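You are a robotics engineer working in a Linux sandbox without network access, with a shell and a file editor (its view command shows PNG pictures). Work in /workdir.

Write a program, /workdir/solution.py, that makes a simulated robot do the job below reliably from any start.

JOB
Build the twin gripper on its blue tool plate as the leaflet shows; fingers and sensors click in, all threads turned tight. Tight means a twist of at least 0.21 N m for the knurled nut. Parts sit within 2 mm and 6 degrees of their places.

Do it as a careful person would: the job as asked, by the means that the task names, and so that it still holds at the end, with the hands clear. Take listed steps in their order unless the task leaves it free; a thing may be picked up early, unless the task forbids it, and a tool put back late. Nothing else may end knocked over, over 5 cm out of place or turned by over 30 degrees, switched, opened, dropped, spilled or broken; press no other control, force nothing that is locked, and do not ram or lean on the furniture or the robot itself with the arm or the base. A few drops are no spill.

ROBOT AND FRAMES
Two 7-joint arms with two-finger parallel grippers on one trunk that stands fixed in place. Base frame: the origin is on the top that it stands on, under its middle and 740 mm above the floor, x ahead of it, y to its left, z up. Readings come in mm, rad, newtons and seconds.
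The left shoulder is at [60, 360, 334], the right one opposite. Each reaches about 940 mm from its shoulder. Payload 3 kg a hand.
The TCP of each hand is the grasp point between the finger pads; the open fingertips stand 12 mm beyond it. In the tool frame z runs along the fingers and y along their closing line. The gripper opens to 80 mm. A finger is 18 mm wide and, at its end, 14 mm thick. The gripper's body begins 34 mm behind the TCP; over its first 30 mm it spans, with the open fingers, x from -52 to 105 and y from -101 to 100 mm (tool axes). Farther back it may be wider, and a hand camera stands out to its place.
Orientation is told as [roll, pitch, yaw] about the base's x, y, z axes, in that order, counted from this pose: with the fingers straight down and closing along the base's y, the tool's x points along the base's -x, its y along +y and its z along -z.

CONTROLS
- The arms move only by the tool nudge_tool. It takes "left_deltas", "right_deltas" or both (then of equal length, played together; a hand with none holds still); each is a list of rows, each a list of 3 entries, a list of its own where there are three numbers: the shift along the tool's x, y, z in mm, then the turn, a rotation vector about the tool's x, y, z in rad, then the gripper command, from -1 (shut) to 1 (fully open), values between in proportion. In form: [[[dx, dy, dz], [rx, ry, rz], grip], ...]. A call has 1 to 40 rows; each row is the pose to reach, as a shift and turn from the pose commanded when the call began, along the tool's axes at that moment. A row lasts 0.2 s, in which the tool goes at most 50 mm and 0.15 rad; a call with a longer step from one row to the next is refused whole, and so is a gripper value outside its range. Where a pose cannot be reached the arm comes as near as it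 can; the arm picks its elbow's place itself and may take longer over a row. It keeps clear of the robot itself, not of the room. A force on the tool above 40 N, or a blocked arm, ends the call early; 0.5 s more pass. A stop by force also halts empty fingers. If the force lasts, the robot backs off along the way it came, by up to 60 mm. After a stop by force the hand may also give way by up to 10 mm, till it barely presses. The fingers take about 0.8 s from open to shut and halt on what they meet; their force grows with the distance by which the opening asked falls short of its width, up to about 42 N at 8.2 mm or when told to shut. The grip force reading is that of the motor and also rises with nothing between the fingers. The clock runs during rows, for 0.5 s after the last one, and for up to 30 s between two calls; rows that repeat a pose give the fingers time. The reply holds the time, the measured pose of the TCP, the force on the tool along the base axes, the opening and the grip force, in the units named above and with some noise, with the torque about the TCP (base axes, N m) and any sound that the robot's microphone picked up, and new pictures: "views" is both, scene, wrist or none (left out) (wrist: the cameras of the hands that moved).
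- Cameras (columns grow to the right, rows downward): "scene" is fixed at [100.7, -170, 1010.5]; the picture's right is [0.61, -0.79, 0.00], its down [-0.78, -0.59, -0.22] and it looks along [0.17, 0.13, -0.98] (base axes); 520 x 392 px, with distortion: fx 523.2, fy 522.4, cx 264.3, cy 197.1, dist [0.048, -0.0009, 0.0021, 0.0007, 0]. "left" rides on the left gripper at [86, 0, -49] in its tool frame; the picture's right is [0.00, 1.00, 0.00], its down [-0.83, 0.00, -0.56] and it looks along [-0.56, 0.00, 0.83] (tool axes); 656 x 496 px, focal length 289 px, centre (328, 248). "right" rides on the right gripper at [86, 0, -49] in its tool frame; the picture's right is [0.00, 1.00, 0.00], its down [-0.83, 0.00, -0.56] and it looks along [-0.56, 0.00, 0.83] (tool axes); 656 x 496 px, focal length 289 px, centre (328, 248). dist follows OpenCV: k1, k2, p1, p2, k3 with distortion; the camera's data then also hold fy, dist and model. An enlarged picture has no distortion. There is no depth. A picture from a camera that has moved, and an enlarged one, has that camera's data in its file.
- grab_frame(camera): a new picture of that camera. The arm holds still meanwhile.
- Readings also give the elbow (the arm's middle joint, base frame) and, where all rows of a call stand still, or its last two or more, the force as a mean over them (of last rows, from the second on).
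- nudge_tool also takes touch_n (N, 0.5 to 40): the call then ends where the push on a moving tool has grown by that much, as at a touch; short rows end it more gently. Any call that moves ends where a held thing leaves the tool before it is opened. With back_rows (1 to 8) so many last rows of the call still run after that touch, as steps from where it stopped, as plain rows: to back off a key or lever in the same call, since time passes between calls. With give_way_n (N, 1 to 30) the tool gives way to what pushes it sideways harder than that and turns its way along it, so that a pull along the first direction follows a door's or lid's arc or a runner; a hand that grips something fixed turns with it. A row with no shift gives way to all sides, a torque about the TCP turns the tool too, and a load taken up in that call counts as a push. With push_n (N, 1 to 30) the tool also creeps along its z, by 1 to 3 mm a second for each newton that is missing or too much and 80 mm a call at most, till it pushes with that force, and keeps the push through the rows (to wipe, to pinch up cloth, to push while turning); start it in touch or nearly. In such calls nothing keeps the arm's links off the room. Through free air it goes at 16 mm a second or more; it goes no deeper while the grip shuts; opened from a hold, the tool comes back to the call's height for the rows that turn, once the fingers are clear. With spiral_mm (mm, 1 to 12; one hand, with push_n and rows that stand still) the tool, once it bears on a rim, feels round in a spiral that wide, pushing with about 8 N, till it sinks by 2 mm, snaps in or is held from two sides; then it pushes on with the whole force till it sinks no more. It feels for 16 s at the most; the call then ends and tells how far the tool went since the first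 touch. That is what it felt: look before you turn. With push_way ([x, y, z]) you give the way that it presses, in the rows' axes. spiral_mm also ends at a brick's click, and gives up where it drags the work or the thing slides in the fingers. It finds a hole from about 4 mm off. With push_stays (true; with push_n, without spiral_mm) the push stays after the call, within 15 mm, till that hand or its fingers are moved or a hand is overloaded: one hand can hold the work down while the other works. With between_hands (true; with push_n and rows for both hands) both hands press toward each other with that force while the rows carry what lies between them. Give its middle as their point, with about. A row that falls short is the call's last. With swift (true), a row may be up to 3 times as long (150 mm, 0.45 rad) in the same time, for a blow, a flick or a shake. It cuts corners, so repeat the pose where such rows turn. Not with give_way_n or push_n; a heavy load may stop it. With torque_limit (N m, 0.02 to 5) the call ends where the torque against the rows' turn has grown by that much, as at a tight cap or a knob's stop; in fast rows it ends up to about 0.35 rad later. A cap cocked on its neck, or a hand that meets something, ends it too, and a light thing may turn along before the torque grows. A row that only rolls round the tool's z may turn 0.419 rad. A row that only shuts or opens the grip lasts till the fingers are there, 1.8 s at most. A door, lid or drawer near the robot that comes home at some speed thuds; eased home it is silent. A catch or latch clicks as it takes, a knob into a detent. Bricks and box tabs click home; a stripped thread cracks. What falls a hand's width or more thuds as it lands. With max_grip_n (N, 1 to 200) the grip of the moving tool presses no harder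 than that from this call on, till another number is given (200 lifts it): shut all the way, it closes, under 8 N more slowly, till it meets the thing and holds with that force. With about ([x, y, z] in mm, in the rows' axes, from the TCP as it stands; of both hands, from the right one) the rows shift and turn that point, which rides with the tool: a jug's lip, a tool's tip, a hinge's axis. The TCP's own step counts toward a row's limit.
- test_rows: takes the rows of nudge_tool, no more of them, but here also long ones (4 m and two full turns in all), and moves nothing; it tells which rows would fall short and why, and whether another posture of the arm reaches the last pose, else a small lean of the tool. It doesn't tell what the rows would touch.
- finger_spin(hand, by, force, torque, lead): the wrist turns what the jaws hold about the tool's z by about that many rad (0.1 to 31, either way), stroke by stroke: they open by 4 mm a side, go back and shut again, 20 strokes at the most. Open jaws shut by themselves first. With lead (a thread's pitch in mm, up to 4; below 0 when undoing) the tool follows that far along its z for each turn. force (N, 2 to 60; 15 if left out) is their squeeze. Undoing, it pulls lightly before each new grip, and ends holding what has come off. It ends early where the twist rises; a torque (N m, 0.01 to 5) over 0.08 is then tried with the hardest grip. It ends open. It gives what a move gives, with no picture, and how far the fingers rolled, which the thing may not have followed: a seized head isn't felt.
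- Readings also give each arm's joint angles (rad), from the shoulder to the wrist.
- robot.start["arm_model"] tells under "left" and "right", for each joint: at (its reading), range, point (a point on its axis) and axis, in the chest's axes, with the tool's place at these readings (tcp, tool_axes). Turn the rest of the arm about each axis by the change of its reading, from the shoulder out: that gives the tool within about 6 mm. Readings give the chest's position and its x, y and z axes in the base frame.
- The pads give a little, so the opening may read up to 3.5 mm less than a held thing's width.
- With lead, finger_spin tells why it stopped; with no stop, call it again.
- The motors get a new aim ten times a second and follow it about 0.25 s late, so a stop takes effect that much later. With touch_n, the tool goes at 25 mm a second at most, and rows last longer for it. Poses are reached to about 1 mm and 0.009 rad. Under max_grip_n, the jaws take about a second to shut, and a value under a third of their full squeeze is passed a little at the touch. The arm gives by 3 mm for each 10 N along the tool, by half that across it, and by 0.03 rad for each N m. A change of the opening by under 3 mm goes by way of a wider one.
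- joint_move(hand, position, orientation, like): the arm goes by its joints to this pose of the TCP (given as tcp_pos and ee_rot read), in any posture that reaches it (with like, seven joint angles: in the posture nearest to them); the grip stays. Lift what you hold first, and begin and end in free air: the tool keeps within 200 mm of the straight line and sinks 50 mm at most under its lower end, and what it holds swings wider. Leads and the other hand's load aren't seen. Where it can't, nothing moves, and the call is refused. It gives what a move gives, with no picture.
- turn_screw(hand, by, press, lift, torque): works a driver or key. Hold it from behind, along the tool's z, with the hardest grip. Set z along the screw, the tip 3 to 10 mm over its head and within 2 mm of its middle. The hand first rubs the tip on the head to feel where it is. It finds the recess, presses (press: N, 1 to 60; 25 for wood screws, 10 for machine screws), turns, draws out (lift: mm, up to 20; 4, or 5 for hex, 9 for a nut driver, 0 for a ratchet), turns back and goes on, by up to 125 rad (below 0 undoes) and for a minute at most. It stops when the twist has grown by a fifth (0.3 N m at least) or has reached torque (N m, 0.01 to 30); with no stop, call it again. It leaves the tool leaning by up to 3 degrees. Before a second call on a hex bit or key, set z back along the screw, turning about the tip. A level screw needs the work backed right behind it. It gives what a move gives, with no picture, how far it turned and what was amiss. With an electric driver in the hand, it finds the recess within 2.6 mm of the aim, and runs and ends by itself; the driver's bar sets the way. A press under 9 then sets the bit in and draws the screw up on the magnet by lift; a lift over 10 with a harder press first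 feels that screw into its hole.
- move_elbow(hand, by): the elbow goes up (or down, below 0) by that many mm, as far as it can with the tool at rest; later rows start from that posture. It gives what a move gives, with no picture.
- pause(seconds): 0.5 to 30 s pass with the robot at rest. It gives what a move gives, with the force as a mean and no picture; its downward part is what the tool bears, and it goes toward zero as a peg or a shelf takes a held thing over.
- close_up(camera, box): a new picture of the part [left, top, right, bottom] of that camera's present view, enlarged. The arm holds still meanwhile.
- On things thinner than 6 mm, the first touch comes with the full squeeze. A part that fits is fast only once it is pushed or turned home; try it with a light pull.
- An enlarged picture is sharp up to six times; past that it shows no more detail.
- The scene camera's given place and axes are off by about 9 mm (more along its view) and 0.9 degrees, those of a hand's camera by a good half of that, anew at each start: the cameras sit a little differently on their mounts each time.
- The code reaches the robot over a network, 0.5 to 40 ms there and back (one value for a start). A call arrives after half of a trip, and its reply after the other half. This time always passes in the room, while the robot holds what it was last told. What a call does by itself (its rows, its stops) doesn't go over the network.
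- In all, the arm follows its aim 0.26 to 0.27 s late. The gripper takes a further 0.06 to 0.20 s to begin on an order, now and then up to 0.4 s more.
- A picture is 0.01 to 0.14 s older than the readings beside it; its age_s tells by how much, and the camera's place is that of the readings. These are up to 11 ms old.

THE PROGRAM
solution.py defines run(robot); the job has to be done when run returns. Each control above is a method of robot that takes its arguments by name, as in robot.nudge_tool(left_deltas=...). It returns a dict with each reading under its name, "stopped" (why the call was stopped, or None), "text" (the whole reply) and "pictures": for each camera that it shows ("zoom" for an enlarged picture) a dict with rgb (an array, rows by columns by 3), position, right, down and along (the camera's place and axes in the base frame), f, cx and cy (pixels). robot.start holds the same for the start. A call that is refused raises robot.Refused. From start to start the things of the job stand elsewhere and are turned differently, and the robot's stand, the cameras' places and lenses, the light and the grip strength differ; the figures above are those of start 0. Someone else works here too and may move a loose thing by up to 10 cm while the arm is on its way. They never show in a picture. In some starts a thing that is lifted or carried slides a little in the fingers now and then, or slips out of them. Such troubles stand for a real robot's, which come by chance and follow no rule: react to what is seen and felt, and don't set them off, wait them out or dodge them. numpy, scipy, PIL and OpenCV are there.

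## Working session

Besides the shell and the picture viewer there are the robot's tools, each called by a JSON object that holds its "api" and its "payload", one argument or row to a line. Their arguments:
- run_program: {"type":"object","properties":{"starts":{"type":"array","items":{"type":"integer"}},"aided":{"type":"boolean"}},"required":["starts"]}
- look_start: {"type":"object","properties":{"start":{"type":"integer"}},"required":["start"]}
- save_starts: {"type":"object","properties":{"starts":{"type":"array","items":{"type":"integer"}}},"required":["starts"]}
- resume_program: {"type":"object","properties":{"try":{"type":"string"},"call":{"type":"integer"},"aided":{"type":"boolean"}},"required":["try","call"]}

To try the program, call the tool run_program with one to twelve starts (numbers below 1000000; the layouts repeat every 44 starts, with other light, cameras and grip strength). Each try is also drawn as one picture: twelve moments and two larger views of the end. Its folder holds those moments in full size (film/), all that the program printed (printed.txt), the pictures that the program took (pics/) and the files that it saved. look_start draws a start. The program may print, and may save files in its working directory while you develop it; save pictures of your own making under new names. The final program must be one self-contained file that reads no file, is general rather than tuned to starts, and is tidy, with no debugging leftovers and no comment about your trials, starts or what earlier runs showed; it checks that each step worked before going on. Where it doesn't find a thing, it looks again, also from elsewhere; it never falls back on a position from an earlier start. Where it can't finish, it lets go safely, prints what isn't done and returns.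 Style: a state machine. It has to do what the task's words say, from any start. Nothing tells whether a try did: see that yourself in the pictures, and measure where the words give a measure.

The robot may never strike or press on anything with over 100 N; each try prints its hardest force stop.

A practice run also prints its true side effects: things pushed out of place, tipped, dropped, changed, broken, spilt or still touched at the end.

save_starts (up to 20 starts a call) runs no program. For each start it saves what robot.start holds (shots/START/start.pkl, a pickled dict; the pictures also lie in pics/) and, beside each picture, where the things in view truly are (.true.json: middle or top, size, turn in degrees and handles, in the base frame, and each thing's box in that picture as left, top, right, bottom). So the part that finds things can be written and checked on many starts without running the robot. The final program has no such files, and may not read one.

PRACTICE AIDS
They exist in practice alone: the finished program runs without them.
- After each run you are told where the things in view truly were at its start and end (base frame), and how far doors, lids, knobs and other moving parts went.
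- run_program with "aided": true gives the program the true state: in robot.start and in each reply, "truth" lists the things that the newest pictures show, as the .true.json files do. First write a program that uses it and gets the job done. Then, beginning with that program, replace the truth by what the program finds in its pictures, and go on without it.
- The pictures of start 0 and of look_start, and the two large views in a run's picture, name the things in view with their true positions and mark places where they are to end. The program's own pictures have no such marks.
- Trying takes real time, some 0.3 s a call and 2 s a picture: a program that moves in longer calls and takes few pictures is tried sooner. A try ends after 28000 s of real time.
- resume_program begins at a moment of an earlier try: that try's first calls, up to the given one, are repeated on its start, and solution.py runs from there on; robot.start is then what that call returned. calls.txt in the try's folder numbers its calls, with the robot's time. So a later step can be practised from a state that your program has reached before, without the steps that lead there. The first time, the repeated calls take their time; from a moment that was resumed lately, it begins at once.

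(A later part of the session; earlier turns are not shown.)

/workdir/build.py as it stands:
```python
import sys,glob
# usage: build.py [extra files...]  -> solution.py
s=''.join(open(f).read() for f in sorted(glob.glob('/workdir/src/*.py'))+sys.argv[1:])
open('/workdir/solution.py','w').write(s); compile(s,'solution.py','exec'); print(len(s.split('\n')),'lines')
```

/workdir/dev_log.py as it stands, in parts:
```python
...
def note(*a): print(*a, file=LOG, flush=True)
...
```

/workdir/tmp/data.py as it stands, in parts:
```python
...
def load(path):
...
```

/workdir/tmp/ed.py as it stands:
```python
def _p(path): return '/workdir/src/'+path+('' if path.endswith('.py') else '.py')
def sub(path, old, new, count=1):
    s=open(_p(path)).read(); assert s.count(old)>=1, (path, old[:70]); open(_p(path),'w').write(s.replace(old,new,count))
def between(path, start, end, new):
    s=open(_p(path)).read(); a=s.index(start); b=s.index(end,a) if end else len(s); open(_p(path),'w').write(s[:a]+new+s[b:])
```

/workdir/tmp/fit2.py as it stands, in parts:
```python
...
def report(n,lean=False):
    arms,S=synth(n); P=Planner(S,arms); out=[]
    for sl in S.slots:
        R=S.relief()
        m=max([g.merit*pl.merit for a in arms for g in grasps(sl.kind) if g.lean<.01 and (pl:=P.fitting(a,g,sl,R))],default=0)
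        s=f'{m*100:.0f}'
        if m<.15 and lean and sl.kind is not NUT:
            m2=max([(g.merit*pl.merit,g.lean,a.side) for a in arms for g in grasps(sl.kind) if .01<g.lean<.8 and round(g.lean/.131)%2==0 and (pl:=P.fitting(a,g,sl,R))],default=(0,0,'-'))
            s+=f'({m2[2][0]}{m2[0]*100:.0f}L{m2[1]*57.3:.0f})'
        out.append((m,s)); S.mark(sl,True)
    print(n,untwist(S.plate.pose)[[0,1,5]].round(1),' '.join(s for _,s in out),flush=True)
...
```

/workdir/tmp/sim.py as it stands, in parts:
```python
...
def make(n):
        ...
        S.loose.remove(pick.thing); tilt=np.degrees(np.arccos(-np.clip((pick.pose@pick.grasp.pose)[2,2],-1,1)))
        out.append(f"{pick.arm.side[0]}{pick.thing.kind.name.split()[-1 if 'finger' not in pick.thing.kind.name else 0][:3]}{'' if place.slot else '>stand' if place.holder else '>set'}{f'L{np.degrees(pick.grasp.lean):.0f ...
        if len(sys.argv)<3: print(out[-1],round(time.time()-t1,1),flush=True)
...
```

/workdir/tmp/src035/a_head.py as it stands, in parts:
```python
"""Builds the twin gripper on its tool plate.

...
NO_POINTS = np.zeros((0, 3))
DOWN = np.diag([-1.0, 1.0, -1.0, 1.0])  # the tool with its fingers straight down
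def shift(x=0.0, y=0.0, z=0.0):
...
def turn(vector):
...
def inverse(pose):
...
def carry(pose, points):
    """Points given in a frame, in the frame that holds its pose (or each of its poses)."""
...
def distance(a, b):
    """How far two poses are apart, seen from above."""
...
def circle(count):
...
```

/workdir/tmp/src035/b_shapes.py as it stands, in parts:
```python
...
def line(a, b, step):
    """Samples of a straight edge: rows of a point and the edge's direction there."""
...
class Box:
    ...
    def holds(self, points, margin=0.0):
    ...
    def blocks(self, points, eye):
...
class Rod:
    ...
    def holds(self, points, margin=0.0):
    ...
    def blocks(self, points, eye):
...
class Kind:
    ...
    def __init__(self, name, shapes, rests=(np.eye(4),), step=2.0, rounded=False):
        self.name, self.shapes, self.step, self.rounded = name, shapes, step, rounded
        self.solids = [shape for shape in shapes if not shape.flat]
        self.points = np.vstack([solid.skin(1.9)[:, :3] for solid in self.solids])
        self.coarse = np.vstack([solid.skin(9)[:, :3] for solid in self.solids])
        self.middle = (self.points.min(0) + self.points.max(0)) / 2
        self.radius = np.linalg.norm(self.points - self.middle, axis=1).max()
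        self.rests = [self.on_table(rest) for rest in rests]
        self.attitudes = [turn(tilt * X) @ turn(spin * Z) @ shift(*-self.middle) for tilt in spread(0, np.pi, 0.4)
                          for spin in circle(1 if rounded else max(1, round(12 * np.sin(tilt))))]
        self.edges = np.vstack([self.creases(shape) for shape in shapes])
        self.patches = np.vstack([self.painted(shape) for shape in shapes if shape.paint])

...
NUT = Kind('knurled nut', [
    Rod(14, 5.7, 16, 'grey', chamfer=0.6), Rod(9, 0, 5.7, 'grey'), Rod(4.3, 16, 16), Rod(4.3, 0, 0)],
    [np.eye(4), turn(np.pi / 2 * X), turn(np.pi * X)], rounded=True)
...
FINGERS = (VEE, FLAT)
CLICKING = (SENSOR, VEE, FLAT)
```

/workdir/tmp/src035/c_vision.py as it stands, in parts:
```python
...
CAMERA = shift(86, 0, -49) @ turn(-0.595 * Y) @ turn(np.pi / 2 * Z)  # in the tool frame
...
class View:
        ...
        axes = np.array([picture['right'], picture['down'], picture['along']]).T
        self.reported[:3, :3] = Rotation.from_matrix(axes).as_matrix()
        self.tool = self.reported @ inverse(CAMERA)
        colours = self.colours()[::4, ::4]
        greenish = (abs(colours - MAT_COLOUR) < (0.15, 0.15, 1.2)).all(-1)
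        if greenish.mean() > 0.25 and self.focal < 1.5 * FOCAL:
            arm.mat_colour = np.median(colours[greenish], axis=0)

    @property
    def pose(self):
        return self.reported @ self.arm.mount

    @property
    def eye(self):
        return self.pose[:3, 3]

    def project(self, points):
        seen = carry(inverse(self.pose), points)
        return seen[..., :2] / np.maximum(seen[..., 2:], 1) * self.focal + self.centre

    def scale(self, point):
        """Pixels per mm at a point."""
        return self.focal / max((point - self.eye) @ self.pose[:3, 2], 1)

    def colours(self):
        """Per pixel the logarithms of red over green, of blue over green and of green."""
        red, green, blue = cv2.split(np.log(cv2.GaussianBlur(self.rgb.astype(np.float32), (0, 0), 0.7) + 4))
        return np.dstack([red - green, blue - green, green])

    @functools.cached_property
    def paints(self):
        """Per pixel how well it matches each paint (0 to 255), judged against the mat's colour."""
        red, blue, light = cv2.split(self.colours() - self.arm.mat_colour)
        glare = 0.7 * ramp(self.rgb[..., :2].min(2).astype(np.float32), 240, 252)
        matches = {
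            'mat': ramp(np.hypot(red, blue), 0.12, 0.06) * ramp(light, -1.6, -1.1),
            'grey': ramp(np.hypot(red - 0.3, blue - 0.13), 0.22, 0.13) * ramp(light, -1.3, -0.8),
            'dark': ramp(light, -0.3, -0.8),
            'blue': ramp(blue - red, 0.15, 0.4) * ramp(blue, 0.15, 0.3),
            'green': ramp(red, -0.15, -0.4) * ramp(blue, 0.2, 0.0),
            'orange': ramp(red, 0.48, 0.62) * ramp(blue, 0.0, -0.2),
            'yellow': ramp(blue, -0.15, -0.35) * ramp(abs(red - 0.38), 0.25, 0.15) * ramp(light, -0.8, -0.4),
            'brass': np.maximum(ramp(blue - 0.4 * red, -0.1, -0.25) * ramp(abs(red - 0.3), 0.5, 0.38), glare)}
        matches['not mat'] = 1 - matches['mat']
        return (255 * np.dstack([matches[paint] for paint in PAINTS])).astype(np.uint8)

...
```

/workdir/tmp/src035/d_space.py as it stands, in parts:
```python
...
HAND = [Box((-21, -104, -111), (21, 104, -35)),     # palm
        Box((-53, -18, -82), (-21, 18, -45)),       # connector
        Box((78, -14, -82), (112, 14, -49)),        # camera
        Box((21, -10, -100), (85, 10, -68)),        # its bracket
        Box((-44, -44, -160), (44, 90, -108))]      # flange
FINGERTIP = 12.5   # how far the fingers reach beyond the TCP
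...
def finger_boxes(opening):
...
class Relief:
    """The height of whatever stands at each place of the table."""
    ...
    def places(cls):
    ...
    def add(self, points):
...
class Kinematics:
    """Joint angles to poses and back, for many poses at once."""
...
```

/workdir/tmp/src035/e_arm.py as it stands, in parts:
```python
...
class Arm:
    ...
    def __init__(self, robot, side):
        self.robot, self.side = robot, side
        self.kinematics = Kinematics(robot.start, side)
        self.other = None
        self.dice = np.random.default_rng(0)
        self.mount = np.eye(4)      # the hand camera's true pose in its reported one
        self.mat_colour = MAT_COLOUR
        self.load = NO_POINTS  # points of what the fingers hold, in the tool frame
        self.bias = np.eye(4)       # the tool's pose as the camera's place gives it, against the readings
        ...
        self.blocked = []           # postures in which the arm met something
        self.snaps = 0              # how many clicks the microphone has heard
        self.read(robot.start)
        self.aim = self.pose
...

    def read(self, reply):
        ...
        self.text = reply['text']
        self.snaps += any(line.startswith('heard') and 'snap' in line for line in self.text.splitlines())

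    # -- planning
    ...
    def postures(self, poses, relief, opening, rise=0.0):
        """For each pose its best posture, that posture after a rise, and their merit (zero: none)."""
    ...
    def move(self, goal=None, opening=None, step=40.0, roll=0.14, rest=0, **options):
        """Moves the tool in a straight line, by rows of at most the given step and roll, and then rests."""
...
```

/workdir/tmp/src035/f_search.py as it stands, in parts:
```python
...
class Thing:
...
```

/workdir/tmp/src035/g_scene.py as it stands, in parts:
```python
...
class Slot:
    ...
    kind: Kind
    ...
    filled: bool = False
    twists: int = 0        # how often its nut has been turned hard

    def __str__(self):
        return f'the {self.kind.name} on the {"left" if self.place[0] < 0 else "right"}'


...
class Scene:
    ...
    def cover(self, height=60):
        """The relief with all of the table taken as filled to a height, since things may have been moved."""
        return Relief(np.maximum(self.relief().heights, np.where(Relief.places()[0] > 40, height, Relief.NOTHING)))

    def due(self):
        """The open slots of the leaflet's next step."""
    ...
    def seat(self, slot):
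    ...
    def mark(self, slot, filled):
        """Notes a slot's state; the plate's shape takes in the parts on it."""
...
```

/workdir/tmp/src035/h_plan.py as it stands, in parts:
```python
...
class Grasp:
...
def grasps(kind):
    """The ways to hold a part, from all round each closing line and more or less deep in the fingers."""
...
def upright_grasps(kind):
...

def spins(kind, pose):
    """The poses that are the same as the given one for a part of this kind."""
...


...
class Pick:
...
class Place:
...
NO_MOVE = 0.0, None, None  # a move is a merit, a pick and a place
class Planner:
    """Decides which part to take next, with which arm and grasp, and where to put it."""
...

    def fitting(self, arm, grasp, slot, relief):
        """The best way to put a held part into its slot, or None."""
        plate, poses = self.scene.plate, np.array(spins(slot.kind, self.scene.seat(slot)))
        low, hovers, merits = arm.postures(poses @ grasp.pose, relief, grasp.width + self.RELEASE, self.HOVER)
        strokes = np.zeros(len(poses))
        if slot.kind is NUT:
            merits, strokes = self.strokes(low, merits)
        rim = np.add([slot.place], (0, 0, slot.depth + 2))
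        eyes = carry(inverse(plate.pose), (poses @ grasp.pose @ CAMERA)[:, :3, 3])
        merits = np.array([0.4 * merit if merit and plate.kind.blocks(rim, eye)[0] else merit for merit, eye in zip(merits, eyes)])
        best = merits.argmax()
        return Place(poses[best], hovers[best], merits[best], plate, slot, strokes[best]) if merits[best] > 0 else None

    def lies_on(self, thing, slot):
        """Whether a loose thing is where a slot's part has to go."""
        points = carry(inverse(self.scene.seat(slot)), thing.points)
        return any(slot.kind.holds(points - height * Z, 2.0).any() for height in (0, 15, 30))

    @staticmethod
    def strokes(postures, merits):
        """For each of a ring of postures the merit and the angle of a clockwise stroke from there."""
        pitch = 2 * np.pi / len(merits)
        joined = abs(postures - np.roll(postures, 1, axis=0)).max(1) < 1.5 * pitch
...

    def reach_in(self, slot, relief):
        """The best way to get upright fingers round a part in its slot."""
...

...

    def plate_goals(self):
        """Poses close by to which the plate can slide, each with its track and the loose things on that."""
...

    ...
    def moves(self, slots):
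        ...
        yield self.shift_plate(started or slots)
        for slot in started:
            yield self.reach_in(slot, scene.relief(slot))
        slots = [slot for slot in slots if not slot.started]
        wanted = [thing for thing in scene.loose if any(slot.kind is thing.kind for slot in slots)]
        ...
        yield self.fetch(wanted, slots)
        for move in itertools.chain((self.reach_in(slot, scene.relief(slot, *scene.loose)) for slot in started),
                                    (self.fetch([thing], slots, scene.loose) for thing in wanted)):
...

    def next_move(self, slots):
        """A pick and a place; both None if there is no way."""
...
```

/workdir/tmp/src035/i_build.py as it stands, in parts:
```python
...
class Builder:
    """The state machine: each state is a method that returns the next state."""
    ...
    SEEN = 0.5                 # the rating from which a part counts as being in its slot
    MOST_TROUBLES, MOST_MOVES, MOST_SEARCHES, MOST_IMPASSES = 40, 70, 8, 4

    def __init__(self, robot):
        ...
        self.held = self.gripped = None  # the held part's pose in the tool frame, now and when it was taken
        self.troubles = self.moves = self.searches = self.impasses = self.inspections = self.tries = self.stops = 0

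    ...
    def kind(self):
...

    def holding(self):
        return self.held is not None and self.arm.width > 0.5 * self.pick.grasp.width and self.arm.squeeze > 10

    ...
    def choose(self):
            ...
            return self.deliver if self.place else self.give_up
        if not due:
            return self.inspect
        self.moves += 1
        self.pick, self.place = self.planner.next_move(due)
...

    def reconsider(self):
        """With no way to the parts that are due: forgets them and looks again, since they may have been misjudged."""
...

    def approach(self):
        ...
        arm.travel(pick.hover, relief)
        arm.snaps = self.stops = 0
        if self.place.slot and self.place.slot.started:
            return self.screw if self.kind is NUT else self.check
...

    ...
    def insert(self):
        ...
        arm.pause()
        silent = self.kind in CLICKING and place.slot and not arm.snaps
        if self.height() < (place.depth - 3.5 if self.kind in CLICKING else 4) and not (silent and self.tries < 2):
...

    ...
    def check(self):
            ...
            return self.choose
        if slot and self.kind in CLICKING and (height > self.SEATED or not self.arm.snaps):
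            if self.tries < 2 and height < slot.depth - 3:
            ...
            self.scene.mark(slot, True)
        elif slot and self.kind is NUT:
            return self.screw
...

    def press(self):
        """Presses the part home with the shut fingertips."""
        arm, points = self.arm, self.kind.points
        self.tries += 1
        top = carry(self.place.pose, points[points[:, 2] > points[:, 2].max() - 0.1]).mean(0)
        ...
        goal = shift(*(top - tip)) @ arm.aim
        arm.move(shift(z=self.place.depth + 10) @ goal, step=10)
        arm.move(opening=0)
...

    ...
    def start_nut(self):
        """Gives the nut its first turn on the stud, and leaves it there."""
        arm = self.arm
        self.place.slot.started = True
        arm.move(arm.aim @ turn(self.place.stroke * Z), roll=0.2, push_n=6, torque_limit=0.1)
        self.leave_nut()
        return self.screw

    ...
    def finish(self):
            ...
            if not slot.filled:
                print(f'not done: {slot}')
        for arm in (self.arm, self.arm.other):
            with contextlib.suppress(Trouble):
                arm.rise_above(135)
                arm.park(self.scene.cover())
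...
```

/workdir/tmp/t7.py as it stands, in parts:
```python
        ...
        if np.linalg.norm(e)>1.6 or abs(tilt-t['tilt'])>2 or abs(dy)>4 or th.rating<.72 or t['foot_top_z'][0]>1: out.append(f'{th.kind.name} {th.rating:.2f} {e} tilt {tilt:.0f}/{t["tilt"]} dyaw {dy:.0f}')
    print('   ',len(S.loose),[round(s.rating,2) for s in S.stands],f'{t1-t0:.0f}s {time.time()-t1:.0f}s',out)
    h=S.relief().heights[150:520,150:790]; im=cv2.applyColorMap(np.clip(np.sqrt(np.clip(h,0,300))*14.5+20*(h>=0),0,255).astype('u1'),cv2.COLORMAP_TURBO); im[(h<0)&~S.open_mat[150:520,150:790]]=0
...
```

```bash
cd /workdir/tmp && cat > e70.py <<'E'
from ed import *
sub('e_arm','''        self.snaps = 0              # how many clicks the microphone has heard
''','''        self.snaps = self.pops = 0  # how often a part was heard to click home, and to come loose again
''')
sub('e_arm','''        self.snaps += any(line.startswith('heard') and 'snap' in line for line in self.text.splitlines())
''','''        sounds = ' '.join(line for line in self.text.splitlines() if line.startswith('heard'))
        self.snaps += sounds.count('snap')
        self.pops += sounds.count('pop')
''')
sub('g_scene','''    twists: int = 0        # how often its nut has been turned hard
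''','''    twists: int = 0        # how often its nut has been turned hard
    doubts: int = 0        # how often its part was suspected of not having clicked
''')
sub('g_scene','''        return Relief(np.maximum(self.relief().heights, np.where(Relief.places()[0] > 40, height, Relief.NOTHING)))
''','''        relief = Relief(np.maximum(self.relief().heights, np.where(Relief.places()[0] > 40, height, Relief.NOTHING)))
        return relief.add(self.clicked(FINGERS) + 15 * Z)  # a load that has slid must not knock them loose

    def clicked(self, kinds, but=None):
        """Points on the fitted parts of some kinds."""
        return np.vstack([NO_POINTS] + [carry(self.seat(slot), slot.kind.points) for slot in self.slots
                                        if slot.filled and slot.kind in kinds and slot is not but])
''')
sub('h_plan','''def spins(kind, pose):''','''@functools.cache
def presses(kind):
    """The ways to hold the shut fingertips just above a part's top."""
    return [Grasp(shift(*kind.top + 2.5 * Z) @ turn(yaw * Z) @ DOWN @ turn(tilt * Y)
                  @ shift(9 * np.sign(tilt), 0, -FINGERTIP), 0, np.cos(tilt) ** 16)
            for tilt in (0, -0.25, 0.25, -0.5, 0.5) for yaw in circle(1 if kind.rounded else 12)]


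def spins(kind, pose):''')
sub('b_shapes','''        self.radius = np.linalg''','''        self.top = self.points[self.points[:, 2] > self.points[:, 2].max() - 0.1].mean(0)
        self.radius = np.linalg''')
between('h_plan','''    def fitting(self''','''    def lies_on''','''    def fitting(self, arm, grasp, slot, relief):
        """The best way to put a held part into its slot, or None."""
        plate, poses = self.scene.plate, np.array(spins(slot.kind, self.scene.seat(slot)))
        tools, strokes = poses @ grasp.pose, np.zeros(len(poses))
        rise = self.HOVER + 15 * (slot.kind in FINGERS)
        low, hovers, merits = arm.postures(tools, relief, grasp.width + self.RELEASE, rise)
        if slot.kind is NUT:
            merits, strokes = self.strokes(low, merits)
        rim = np.add([slot.place], (0, 0, slot.depth + 2))
        for i in np.flatnonzero(merits):
            eye = (inverse(plate.pose) @ tools[i] @ CAMERA)[:3, 3]
            merits[i] *= 0 if self.grazes(slot, tools[i], grasp.width) else 0.4 if plate.kind.blocks(rim, eye)[0] else 1
        best = merits.argmax()
        return Place(poses[best], hovers[best], merits[best], plate, slot, strokes[best]) if merits[best] > 0 else None

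    def grazes(self, slot, tool, width):
        """Whether the hand might brush a fitted finger as it works at a slot, and so knock it loose."""
        points = carry(inverse(tool), self.scene.fitted_fingers(slot))
        boxes = HAND + finger_boxes(width) + finger_boxes(width + self.RELEASE)
        return len(points) and any(box.holds(points, 3).any() for box in boxes)

''')
sub('g_scene','''        return relief.add(self.clicked(FINGERS) + 15 * Z)  # a load that has slid must not knock them loose

    def clicked(self, kinds, but=None):
        """Points on the fitted parts of some kinds."""
        return np.vstack([NO_POINTS] + [carry(self.seat(slot), slot.kind.points) for slot in self.slots
                                        if slot.filled and slot.kind in kinds and slot is not but])
''','''        return relief.add(self.fitted_fingers() + 15 * Z)  # a load that has slid must not knock them loose

    def fitted_fingers(self, but=None):
        """Points on the fingers that are in their slots."""
        return np.vstack([NO_POINTS] + [carry(self.seat(slot), slot.kind.points) for slot in self.slots
                                        if slot.filled and slot.kind in FINGERS and slot is not but])
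''')
between('h_plan','''    def reach_in(self''','''    def plate_goals''','''    def reach_in(self, slot, relief, choice):
        """The best way to get the hand to a part in its slot, with one of some grasps."""
        best = NO_MOVE
        for grasp, arm in itertools.product(choice, self.arms):
            place = self.fitting(arm, grasp, slot, relief) if grasp.merit > best[0] else None
            if place and grasp.merit * place.merit > best[0]:
                best = grasp.merit * place.merit, Pick(Thing(slot.kind, place.pose), arm, grasp, place.pose,
                                                       grasp.width + self.RELEASE, place.hover, place.merit), place
        return best

    def attend(self, slot, without=()):
        """The best way to go on with a part that is in its slot but not home."""
        choice = presses(slot.kind) if slot.kind in CLICKING else upright_grasps(slot.kind)
        return self.reach_in(slot, self.scene.relief(slot, *without), choice)

    def access(self, slot):
        """How well a hand gets at a slot once the parts before it are fitted, loose things aside."""
        scene = self.scene
        relief = scene.relief(slot, *scene.loose)
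        for earlier in scene.slots[:scene.slots.index(slot)]:
            relief.add(carry(scene.seat(earlier), earlier.kind.points))
        return self.reach_in(slot, relief, upright_grasps(slot.kind))[0]

''')
sub('h_plan','''        for slot in started:
            yield self.reach_in(slot, scene.relief(slot))
''','''        yield from map(self.attend, started)
''')
sub('h_plan','''(self.reach_in(slot, scene.relief(slot, *scene.loose)) for slot in started)''','''(self.attend(slot, scene.loose) for slot in started)''')
sub('i_build','''        self.troubles = self.moves''','''        self.snaps_before = 0            # how many clicks had been heard when the present move began
        self.troubles = self.moves''')
sub('i_build','''    def holding(self):''','''    @property
    def clicked(self):
        """Whether a click has been heard in the present move."""
        return self.arm.snaps > self.snaps_before

    def suspects(self):
        """The fitted sensors and fingers, if by the sounds one of them has not clicked or has come loose again."""
        fitted = [slot for slot in self.scene.slots if slot.filled and slot.kind in CLICKING]
        return fitted if len(fitted) > sum(arm.snaps - arm.pops for arm in self.arms) else []

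    def holding(self):''')
sub('i_build','''        if not due:
            return self.inspect
''','''        if any(slot.doubts < self.MOST_DOUBTS for slot in self.suspects()):
            return self.suspect
        if not due:
            return self.inspect
''')
sub('i_build','''    def reconsider(self):''','''    def suspect(self):
        """Chooses a part that may not be fast, to press it home again: the latest and the nearest first."""
        scene = self.scene
        slot = min(self.suspects(), key=lambda slot: (slot.doubts, -slot.step, distance(scene.seat(slot), self.arm.pose)))
        slot.doubts += 1
        _, self.pick, self.place = self.planner.attend(slot)
        if not self.pick:
            return self.choose
        scene.mark(slot, False)
        slot.started = True
        return self.approach

    def reconsider(self):''')
sub('i_build','''    MOST_TROUBLES, MOST_MOVES, MOST_SEARCHES, MOST_IMPASSES = 40, 70, 8, 4''','''    MOST_TROUBLES, MOST_MOVES, MOST_SEARCHES, MOST_IMPASSES, MOST_DOUBTS = 40, 70, 8, 4, 3''')
sub('i_build','''        arm.snaps = self.stops = 0
''','''        self.snaps_before, self.stops = arm.snaps, 0
''')
sub('i_build','''place.slot and not arm.snaps''','''place.slot and not self.clicked''')
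between('i_build','''        if slot and self.kind in CLICKING and (height''','''        elif slot and self.kind is NUT''','''        clicking = slot and self.kind in CLICKING
        low = height < self.SEATED * (2 if clicking or self.stops else 1)  # a click or a twist tells more than a picture
        if clicking and not (low and self.clicked) and self.tries == 0 and height < slot.depth - 3:
            return self.press
        if slot and low:
            self.scene.mark(slot, True)
''')
between('i_build','''        arm, points = self.arm, self.kind.points
        self.tries += 1''','''        arm.move(shift(z=self.place.depth + 10) @ goal''','''        arm = self.arm
        self.tries += 1
        tip = carry(arm.aim, [(-9 * np.sign(round(arm.aim[2, 0], 1)), 0, FINGERTIP)])[0]
        goal = shift(*carry(self.place.pose, [self.kind.top])[0] - tip) @ arm.aim
''')
sub('i_build','''                print(f'not done: {slot}')
''','''                print(f'not done: {slot}')
        if self.suspects():
            print('not done: a sensor or a finger has not clicked in')
''')
E
python e70.py && cd .. && python build.py dev_record.py dev_log.py && cat tmp/data.py && cd tmp && python - <<'E'
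from data import *
for k in CLICKING: print(k.name,k.top.round(2),len(presses(k)))
E
```

```text
2622 lines
import sys,pickle,glob,time; sys.path.insert(0,'/workdir')
import numpy as np,cv2
src=''.join(open(f).read() for f in sorted(glob.glob('/workdir/src/*.py')))
open('/workdir/tmp/lib.py','w').write(src)
from lib import *
np.set_printoptions(suppress=True, precision=2, linewidth=200)
KINDS_BY_NAME={k.name:k for k in (PLATE,BUSH,BODY,NUT,SENSOR,VEE,FLAT)}
class Fake:
    Refused=Exception
def load(path):
    log=pickle.load(open(f'/workdir/runs/{path}/log.pkl','rb'))
    f=Fake(); f.start=log[0][2]; arms={s:Arm(f,s) for s in('left','right')}; arms['left'].other,arms['right'].other=arms['right'],arms['left']
    views=[];T={}
    for i,(name,kw,r,tag) in enumerate(log):
        if not isinstance(r,dict): continue
        for t in r.get('truth') or []: T[t['name'],tuple(t['centre'])]=t
        if 'left_tcp_pos' in r:
            for a in arms.values(): a.read(r)
        if name in('grab_frame','close_up'):
            p=dict(list(r['pictures'].values())[0]); p['rgb']=cv2.imdecode(np.frombuffer(p['rgb'],np.uint8),1)
            v=View(p,arms[kw['camera']]); v.tag=tag; v.truth=r.get('truth'); v.n=i; views.append(v)
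    return arms,views,list(T.values())
def true_pose(t):
    k=KINDS_BY_NAME[t['name']]
    return shift(t['centre'][0],t['centre'][1],t['foot_top_z'][0])@turn(np.radians(t['yaw'])*Z)@k.rests[0]
def overlay(v,items,at=None,size=None,out=240,others=()):
    im=v.rgb[:,:,::-1]
    if at is None: M=np.array([[1,0,0],[0,1,0.]]); dim=(656,496)
    else:
        u=v.project([at])[0]; s=out/(size*v.scale(np.array(at))); M=np.array([[s,0,out/2-s*u[0]],[0,s,out/2-s*u[1]]]); dim=(out,out)
    im=cv2.warpAffine(im,M,dim,flags=cv2.INTER_CUBIC)
    for k,pose in items:
        e=v.edges_of(k,pose,others)
        for u in v.project(carry(pose,e[:,:3]))@M[:,:2].T+M[:,2]: cv2.circle(im,tuple((u*16).round().astype(int)),10,(255,0,255),-1,cv2.LINE_AA,4)
    return im[::-1,::-1].copy()
def sheet(ims,cols,name='/workdir/tmp/a.png'):
    ims=list(ims)+[ims[0]*0]*(-len(ims)%cols)
    cv2.imwrite(name,np.vstack([np.hstack(ims[i:i+cols]) for i in range(0,len(ims),cols)]))
SETS=['013_start0','013_start30']+[f'014_start{s}' for s in (19,21,38,12,4,40,47,13,16,46)]
sleeve sensor [-0.  0. 58.] 5
vee finger [ 4.  0. 53.] 60
flat finger [-4.  0. 53.] 60
```

```bash
cd /workdir/tmp && cat > sim2.py <<'E'
# finger stage only + attend for the clicking slots
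from sim import *
import os
lay={}
for p in sorted(glob.glob('/workdir/runs/0[23]*_start*/scene.pkl')): lay[int(p.split('start')[-1].split('/')[0])%44]=p
for k in sorted(lay)[int(sys.argv[1])::2]:
    arms,S=make(lay[k]); P=Planner(S,arms); out=[]; t0=time.time()
    for a in arms: a.joints=Kinematics.PARKED.copy()
    last=lay[k].replace('scene','last')
    if os.path.exists(last):
        d=pickle.load(open(last,'rb'))
        if d['things'] and d['things'][0][0]=='tool plate' and sum(f for f,s in d['slots'])==12 and np.linalg.norm((d['things'][0][1]-S.plate.pose)[:3,3])<45: S.plate.pose=d['things'][0][1]
    for sl in S.slots:
        if sl.kind not in FINGERS: sl.filled=True
    S.mark(S.slots[0],True); S.loose=[t for t in S.loose if t.kind in FINGERS]
    while S.due() and len(out)<12:
        pick,place=P.next_move(S.due())
        if not pick:
            sl=S.due()[0]; th=[t for t in S.loose if t.kind is sl.kind]
            out.append(f'STUCK({sl})'); S.loose=[t for t in S.loose if t not in th[:1]]; S.mark(sl,True); continue
        if place.slot and place.slot.filled:
            g=place.pose@shift(*-np.array(place.slot.place)); S.dragged=S.dragged@inverse(S.plate.pose)@g; out.append('DRAG'); S.plate.pose=g; continue
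        S.loose.remove(pick.thing)
        out.append(f"{pick.arm.side[0]}{pick.thing.kind.name[0]}{'' if place.slot else '>st' if place.holder else '>set' if pick.opening else '>rake'}{f'L{np.degrees(pick.grasp.lean):.0f}' if pick.grasp.lean>.01 else ''}:{place.merit*100:.0f}")
        if place.slot: S.mark(place.slot,True)
        else: S.loose.append(Thing(pick.thing.kind,place.pose))
    t1=time.time(); att=[]
    for sl in S.slots:
        if sl.kind in CLICKING:
            m,pick,place=P.attend(sl); att.append(f'{m*100:.0f}'+(f'L{np.degrees(pick.grasp.lean):.0f}' if pick.grasp.lean>.01 else '') if pick else 'NONE')
    print(k,f'{t1-t0:.0f}s',*out,'|',*att,f'{time.time()-t1:.0f}s',flush=True)
E
export OMP_NUM_THREADS=1 OPENBLAS_NUM_THREADS=1; (timeout 560 python sim2.py 0 > s1.txt 2>&1 &) ; sleep 3; timeout 555 python sim2.py 1 > s2.txt 2>&1; sleep 5; cat s1.txt s2.txt | sort -n
```

```text
0 13s lv:100 lf:100 rv>stL30:59 lv:45 lf>stL30:72 lf:24 | 14 14 14 14 14 14 2s
1 52s DRAG lv:100 lf:43 lfL15:84 lv>rakeL82:100 lv>setL90:100 rv>stL68:54 lv:32 | 14 14 14 13 14 9L14 3s
2 6s lf:100 lv:100 lv:32 rf>stL45:100 lf:45 | 14 14 14 14 14 14 2s
3 18s lf:84 rvL45:46 rv>stL8:14 lv:42 rf>stL68:67 lf:45 | 14 13 14 14 14 14 3s
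4 208s lf:100 lv:100 rv>setL30:10 lv:32 rf>setL60:10 lf:17 | 14 14 14 14 14 14 3s
5 42s lf:91 rf:100 lv>stL30:72 lv:22 lv>setL83:100 rv>stL75:32 lv:13 | 14 14 14 14 14 14 2s
6 8s lv:100 lv:91 rf:45 lf>stL30:100 lf:23 | 14 14 14 14 14 14 2s
7 298s rf:100 rfL30:100 rv:45 lv>setL98:82 rv>stL68:100 lv>set:10 rv:11 | 14 13 9L14 14 13 14 3s
8 7s rv:100 lf:100 rf:32 lv>st:100 lv:45 | 14 14 14 14 14 14 2s
9 19s lv:100 lf:100 lf>stL15:100 lf:45 lv>setL105:94 lv>stL75:31 lv:13 | 14 14 14 14 14 14 2s
10 5s lv:91 rf:49 lf:32 rv:22 | 7L14 13 7 14 9L14 14 2s
11 10s lv:91 lv:100 lf>st:100 lf:21 rf>stL23:88 lf:18 | 14 14 14 14 14 14 2s
12 5s lv:91 rf:91 lv:25 lf>stL30:100 lf:45 | 14 14 14 14 14 14 2s
13 22s DRAG lv:84 rfL45:57 lv>stL37:94 lv:32 rf>stL37:100 lf:13 | 13 NONE 14 13 14 9L14 2s
14 23s rf:91 lv:91 lf>stL30:100 lf:27 rv>setL83:82 rv>stL68:50 lv:32 | 14 14 14 14 14 14 2s
15 5s lv:91 lf:100 lv:32 lf>stL30:100 lf:32 | 14 14 14 14 14 14 2s
16 4s rf:70 lv:100 rv:41 lf:32 | 13 13 14 14 14 14 2s
17 9s rf:91 rv:100 lv>stL15:100 lv:32 lf>stL38:100 lf:32 | 14 14 14 14 14 14 2s
18 4s lv:100 lf:100 lf:13 lv>stL30:100 lv:32 | 14 14 14 14 14 14 1s
19 4s rv:91 rf:66 rv:34 rf>stL45:100 rf:44 | 11 2L14 14 10 14 10 2s
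20 17s lf:100 rvL30:100 lf>stL23:74 lf:22 lv>stL38:65 lv>stL23:100 lv:45 | 13 13 14 14 14 14 2s
21 53s rv:91 lfL30:100 rf:45 lv>setL90:100 rv>stL75:17 lv:32 | 14 13 14 14 14 14 2s
22 4s lf:91 rf:91 rv:45 lv:20 | 14 14 14 14 14 14 1s
23 10s rv:100 rvL30:80 lf>stL23:100 lf:32 rf>stL60:66 lf:32 | 13 14 14 14 14 14 2s
24 9s lv:91 lf:91 lv:10 rf>stL75:32 lf:13 | 14 14 14 14 14 14 1s
25 6s lf:91 lv:100 lv:32 rf>stL60:82 lf:32 | 14 14 14 14 14 14 2s
26 63s rf:91 lv:100 lv:32 lf>stL30:90 lf:32 | 14 14 14 14 14 14 2s
27 6s lv:91 rf:51 lf:32 rv:19 | 12 13 9 14 9 14 3s
28 3s rv:91 lf:91 lv:32 rf:32 | 14 14 14 14 14 14 2s
29 3s lv:100 rv:87 lf:45 rf:40 | 14 14 14 14 14 14 2s
30 49s lv:91 lfL45:91 rv>setL52:10 rv:45 lf>rakeL106:70 lf>rakeL112:85 lf>setL113:78 rf>setL68:9 lf:45 | 13 11 14 14 14 13 2s
31 5s lv:91 lf:84 lf:32 lv>stL23:100 lv:45 | 13 14 14 14 14 14 2s
32 12s DRAG lv:91 lf:40 lf:18 lv>stL23:99 lv:32 | 13 14 14 14 14 9L14 3s
33 10s lv:91 lf:91 lv>stL23:74 lv:45 lf>st:100 lf:32 | 14 13 14 14 14 14 2s
34 13s DRAG lv:91 lv:57 lf:32 lf>stL8:100 lf:11 | 14 13 14 13 14 9L14 3s
36 9s lv:91 lf:100 lf>stL23:100 lf:45 lv>stL37:100 lv:45 | 14 14 14 14 14 14 2s
38 15s lf:91 lf:84 lv>stL45:100 lv:45 rv>setL82:100 lv>stL68:63 lv:32 | 13 13 14 14 14 14 2s
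40 70s lv:100 lf:100 rvL45:28 lf>setL37:10 lf:29 | 13 14 14 14 14 14 3s
```

```bash
cd /workdir && grep -n "def suspect\|def attend\|def grazes\|def presses" src/*.py && cat tmp/s1.txt tmp/s2.txt | wc -l; pgrep -fa sim2
```

```text
src/h_plan.py:57:def presses(kind):
src/h_plan.py:174:    def grazes(self, slot, tool, width):
src/h_plan.py:316:    def attend(self, slot, without=()):
src/i_build.py:109:    def suspects(self):
src/i_build.py:293:    def suspect(self):
38
```

```bash
cd /workdir && cat > exp_pop.py <<'E'


release0 = Builder.release
def release(self):
    if self.kind in CLICKING and self.place.slot:
        self.nclick = getattr(self, 'nclick', 0) + 1
        if not hasattr(self, 'popat'): self.popat = np.random.default_rng(int(abs(self.scene.plate.pose[0, 3]) * 1000)).integers(1, 7)
        if getattr(self, 'hidden', 0): self.arm.pops += self.hidden; self.hidden = 0
        if self.nclick == self.popat and self.clicked:
            p0 = self.arm.pops
            for i in range(6):
                self.arm.rise(1.5, step=0.7, rest=1)
                if self.arm.pops > p0: break
            self.arm.rise(-8, step=0.7, touch_n=2)
            note('   !! TESTPOP', self.kind.name, self.arm.pops - p0)
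            if self.nclick < 6: self.hidden = self.arm.pops - p0; self.arm.pops = p0
    return release0(self)
Builder.release = release
E
python build.py dev_record.py dev_log.py exp_pop.py
```

```text
2640 lines
```

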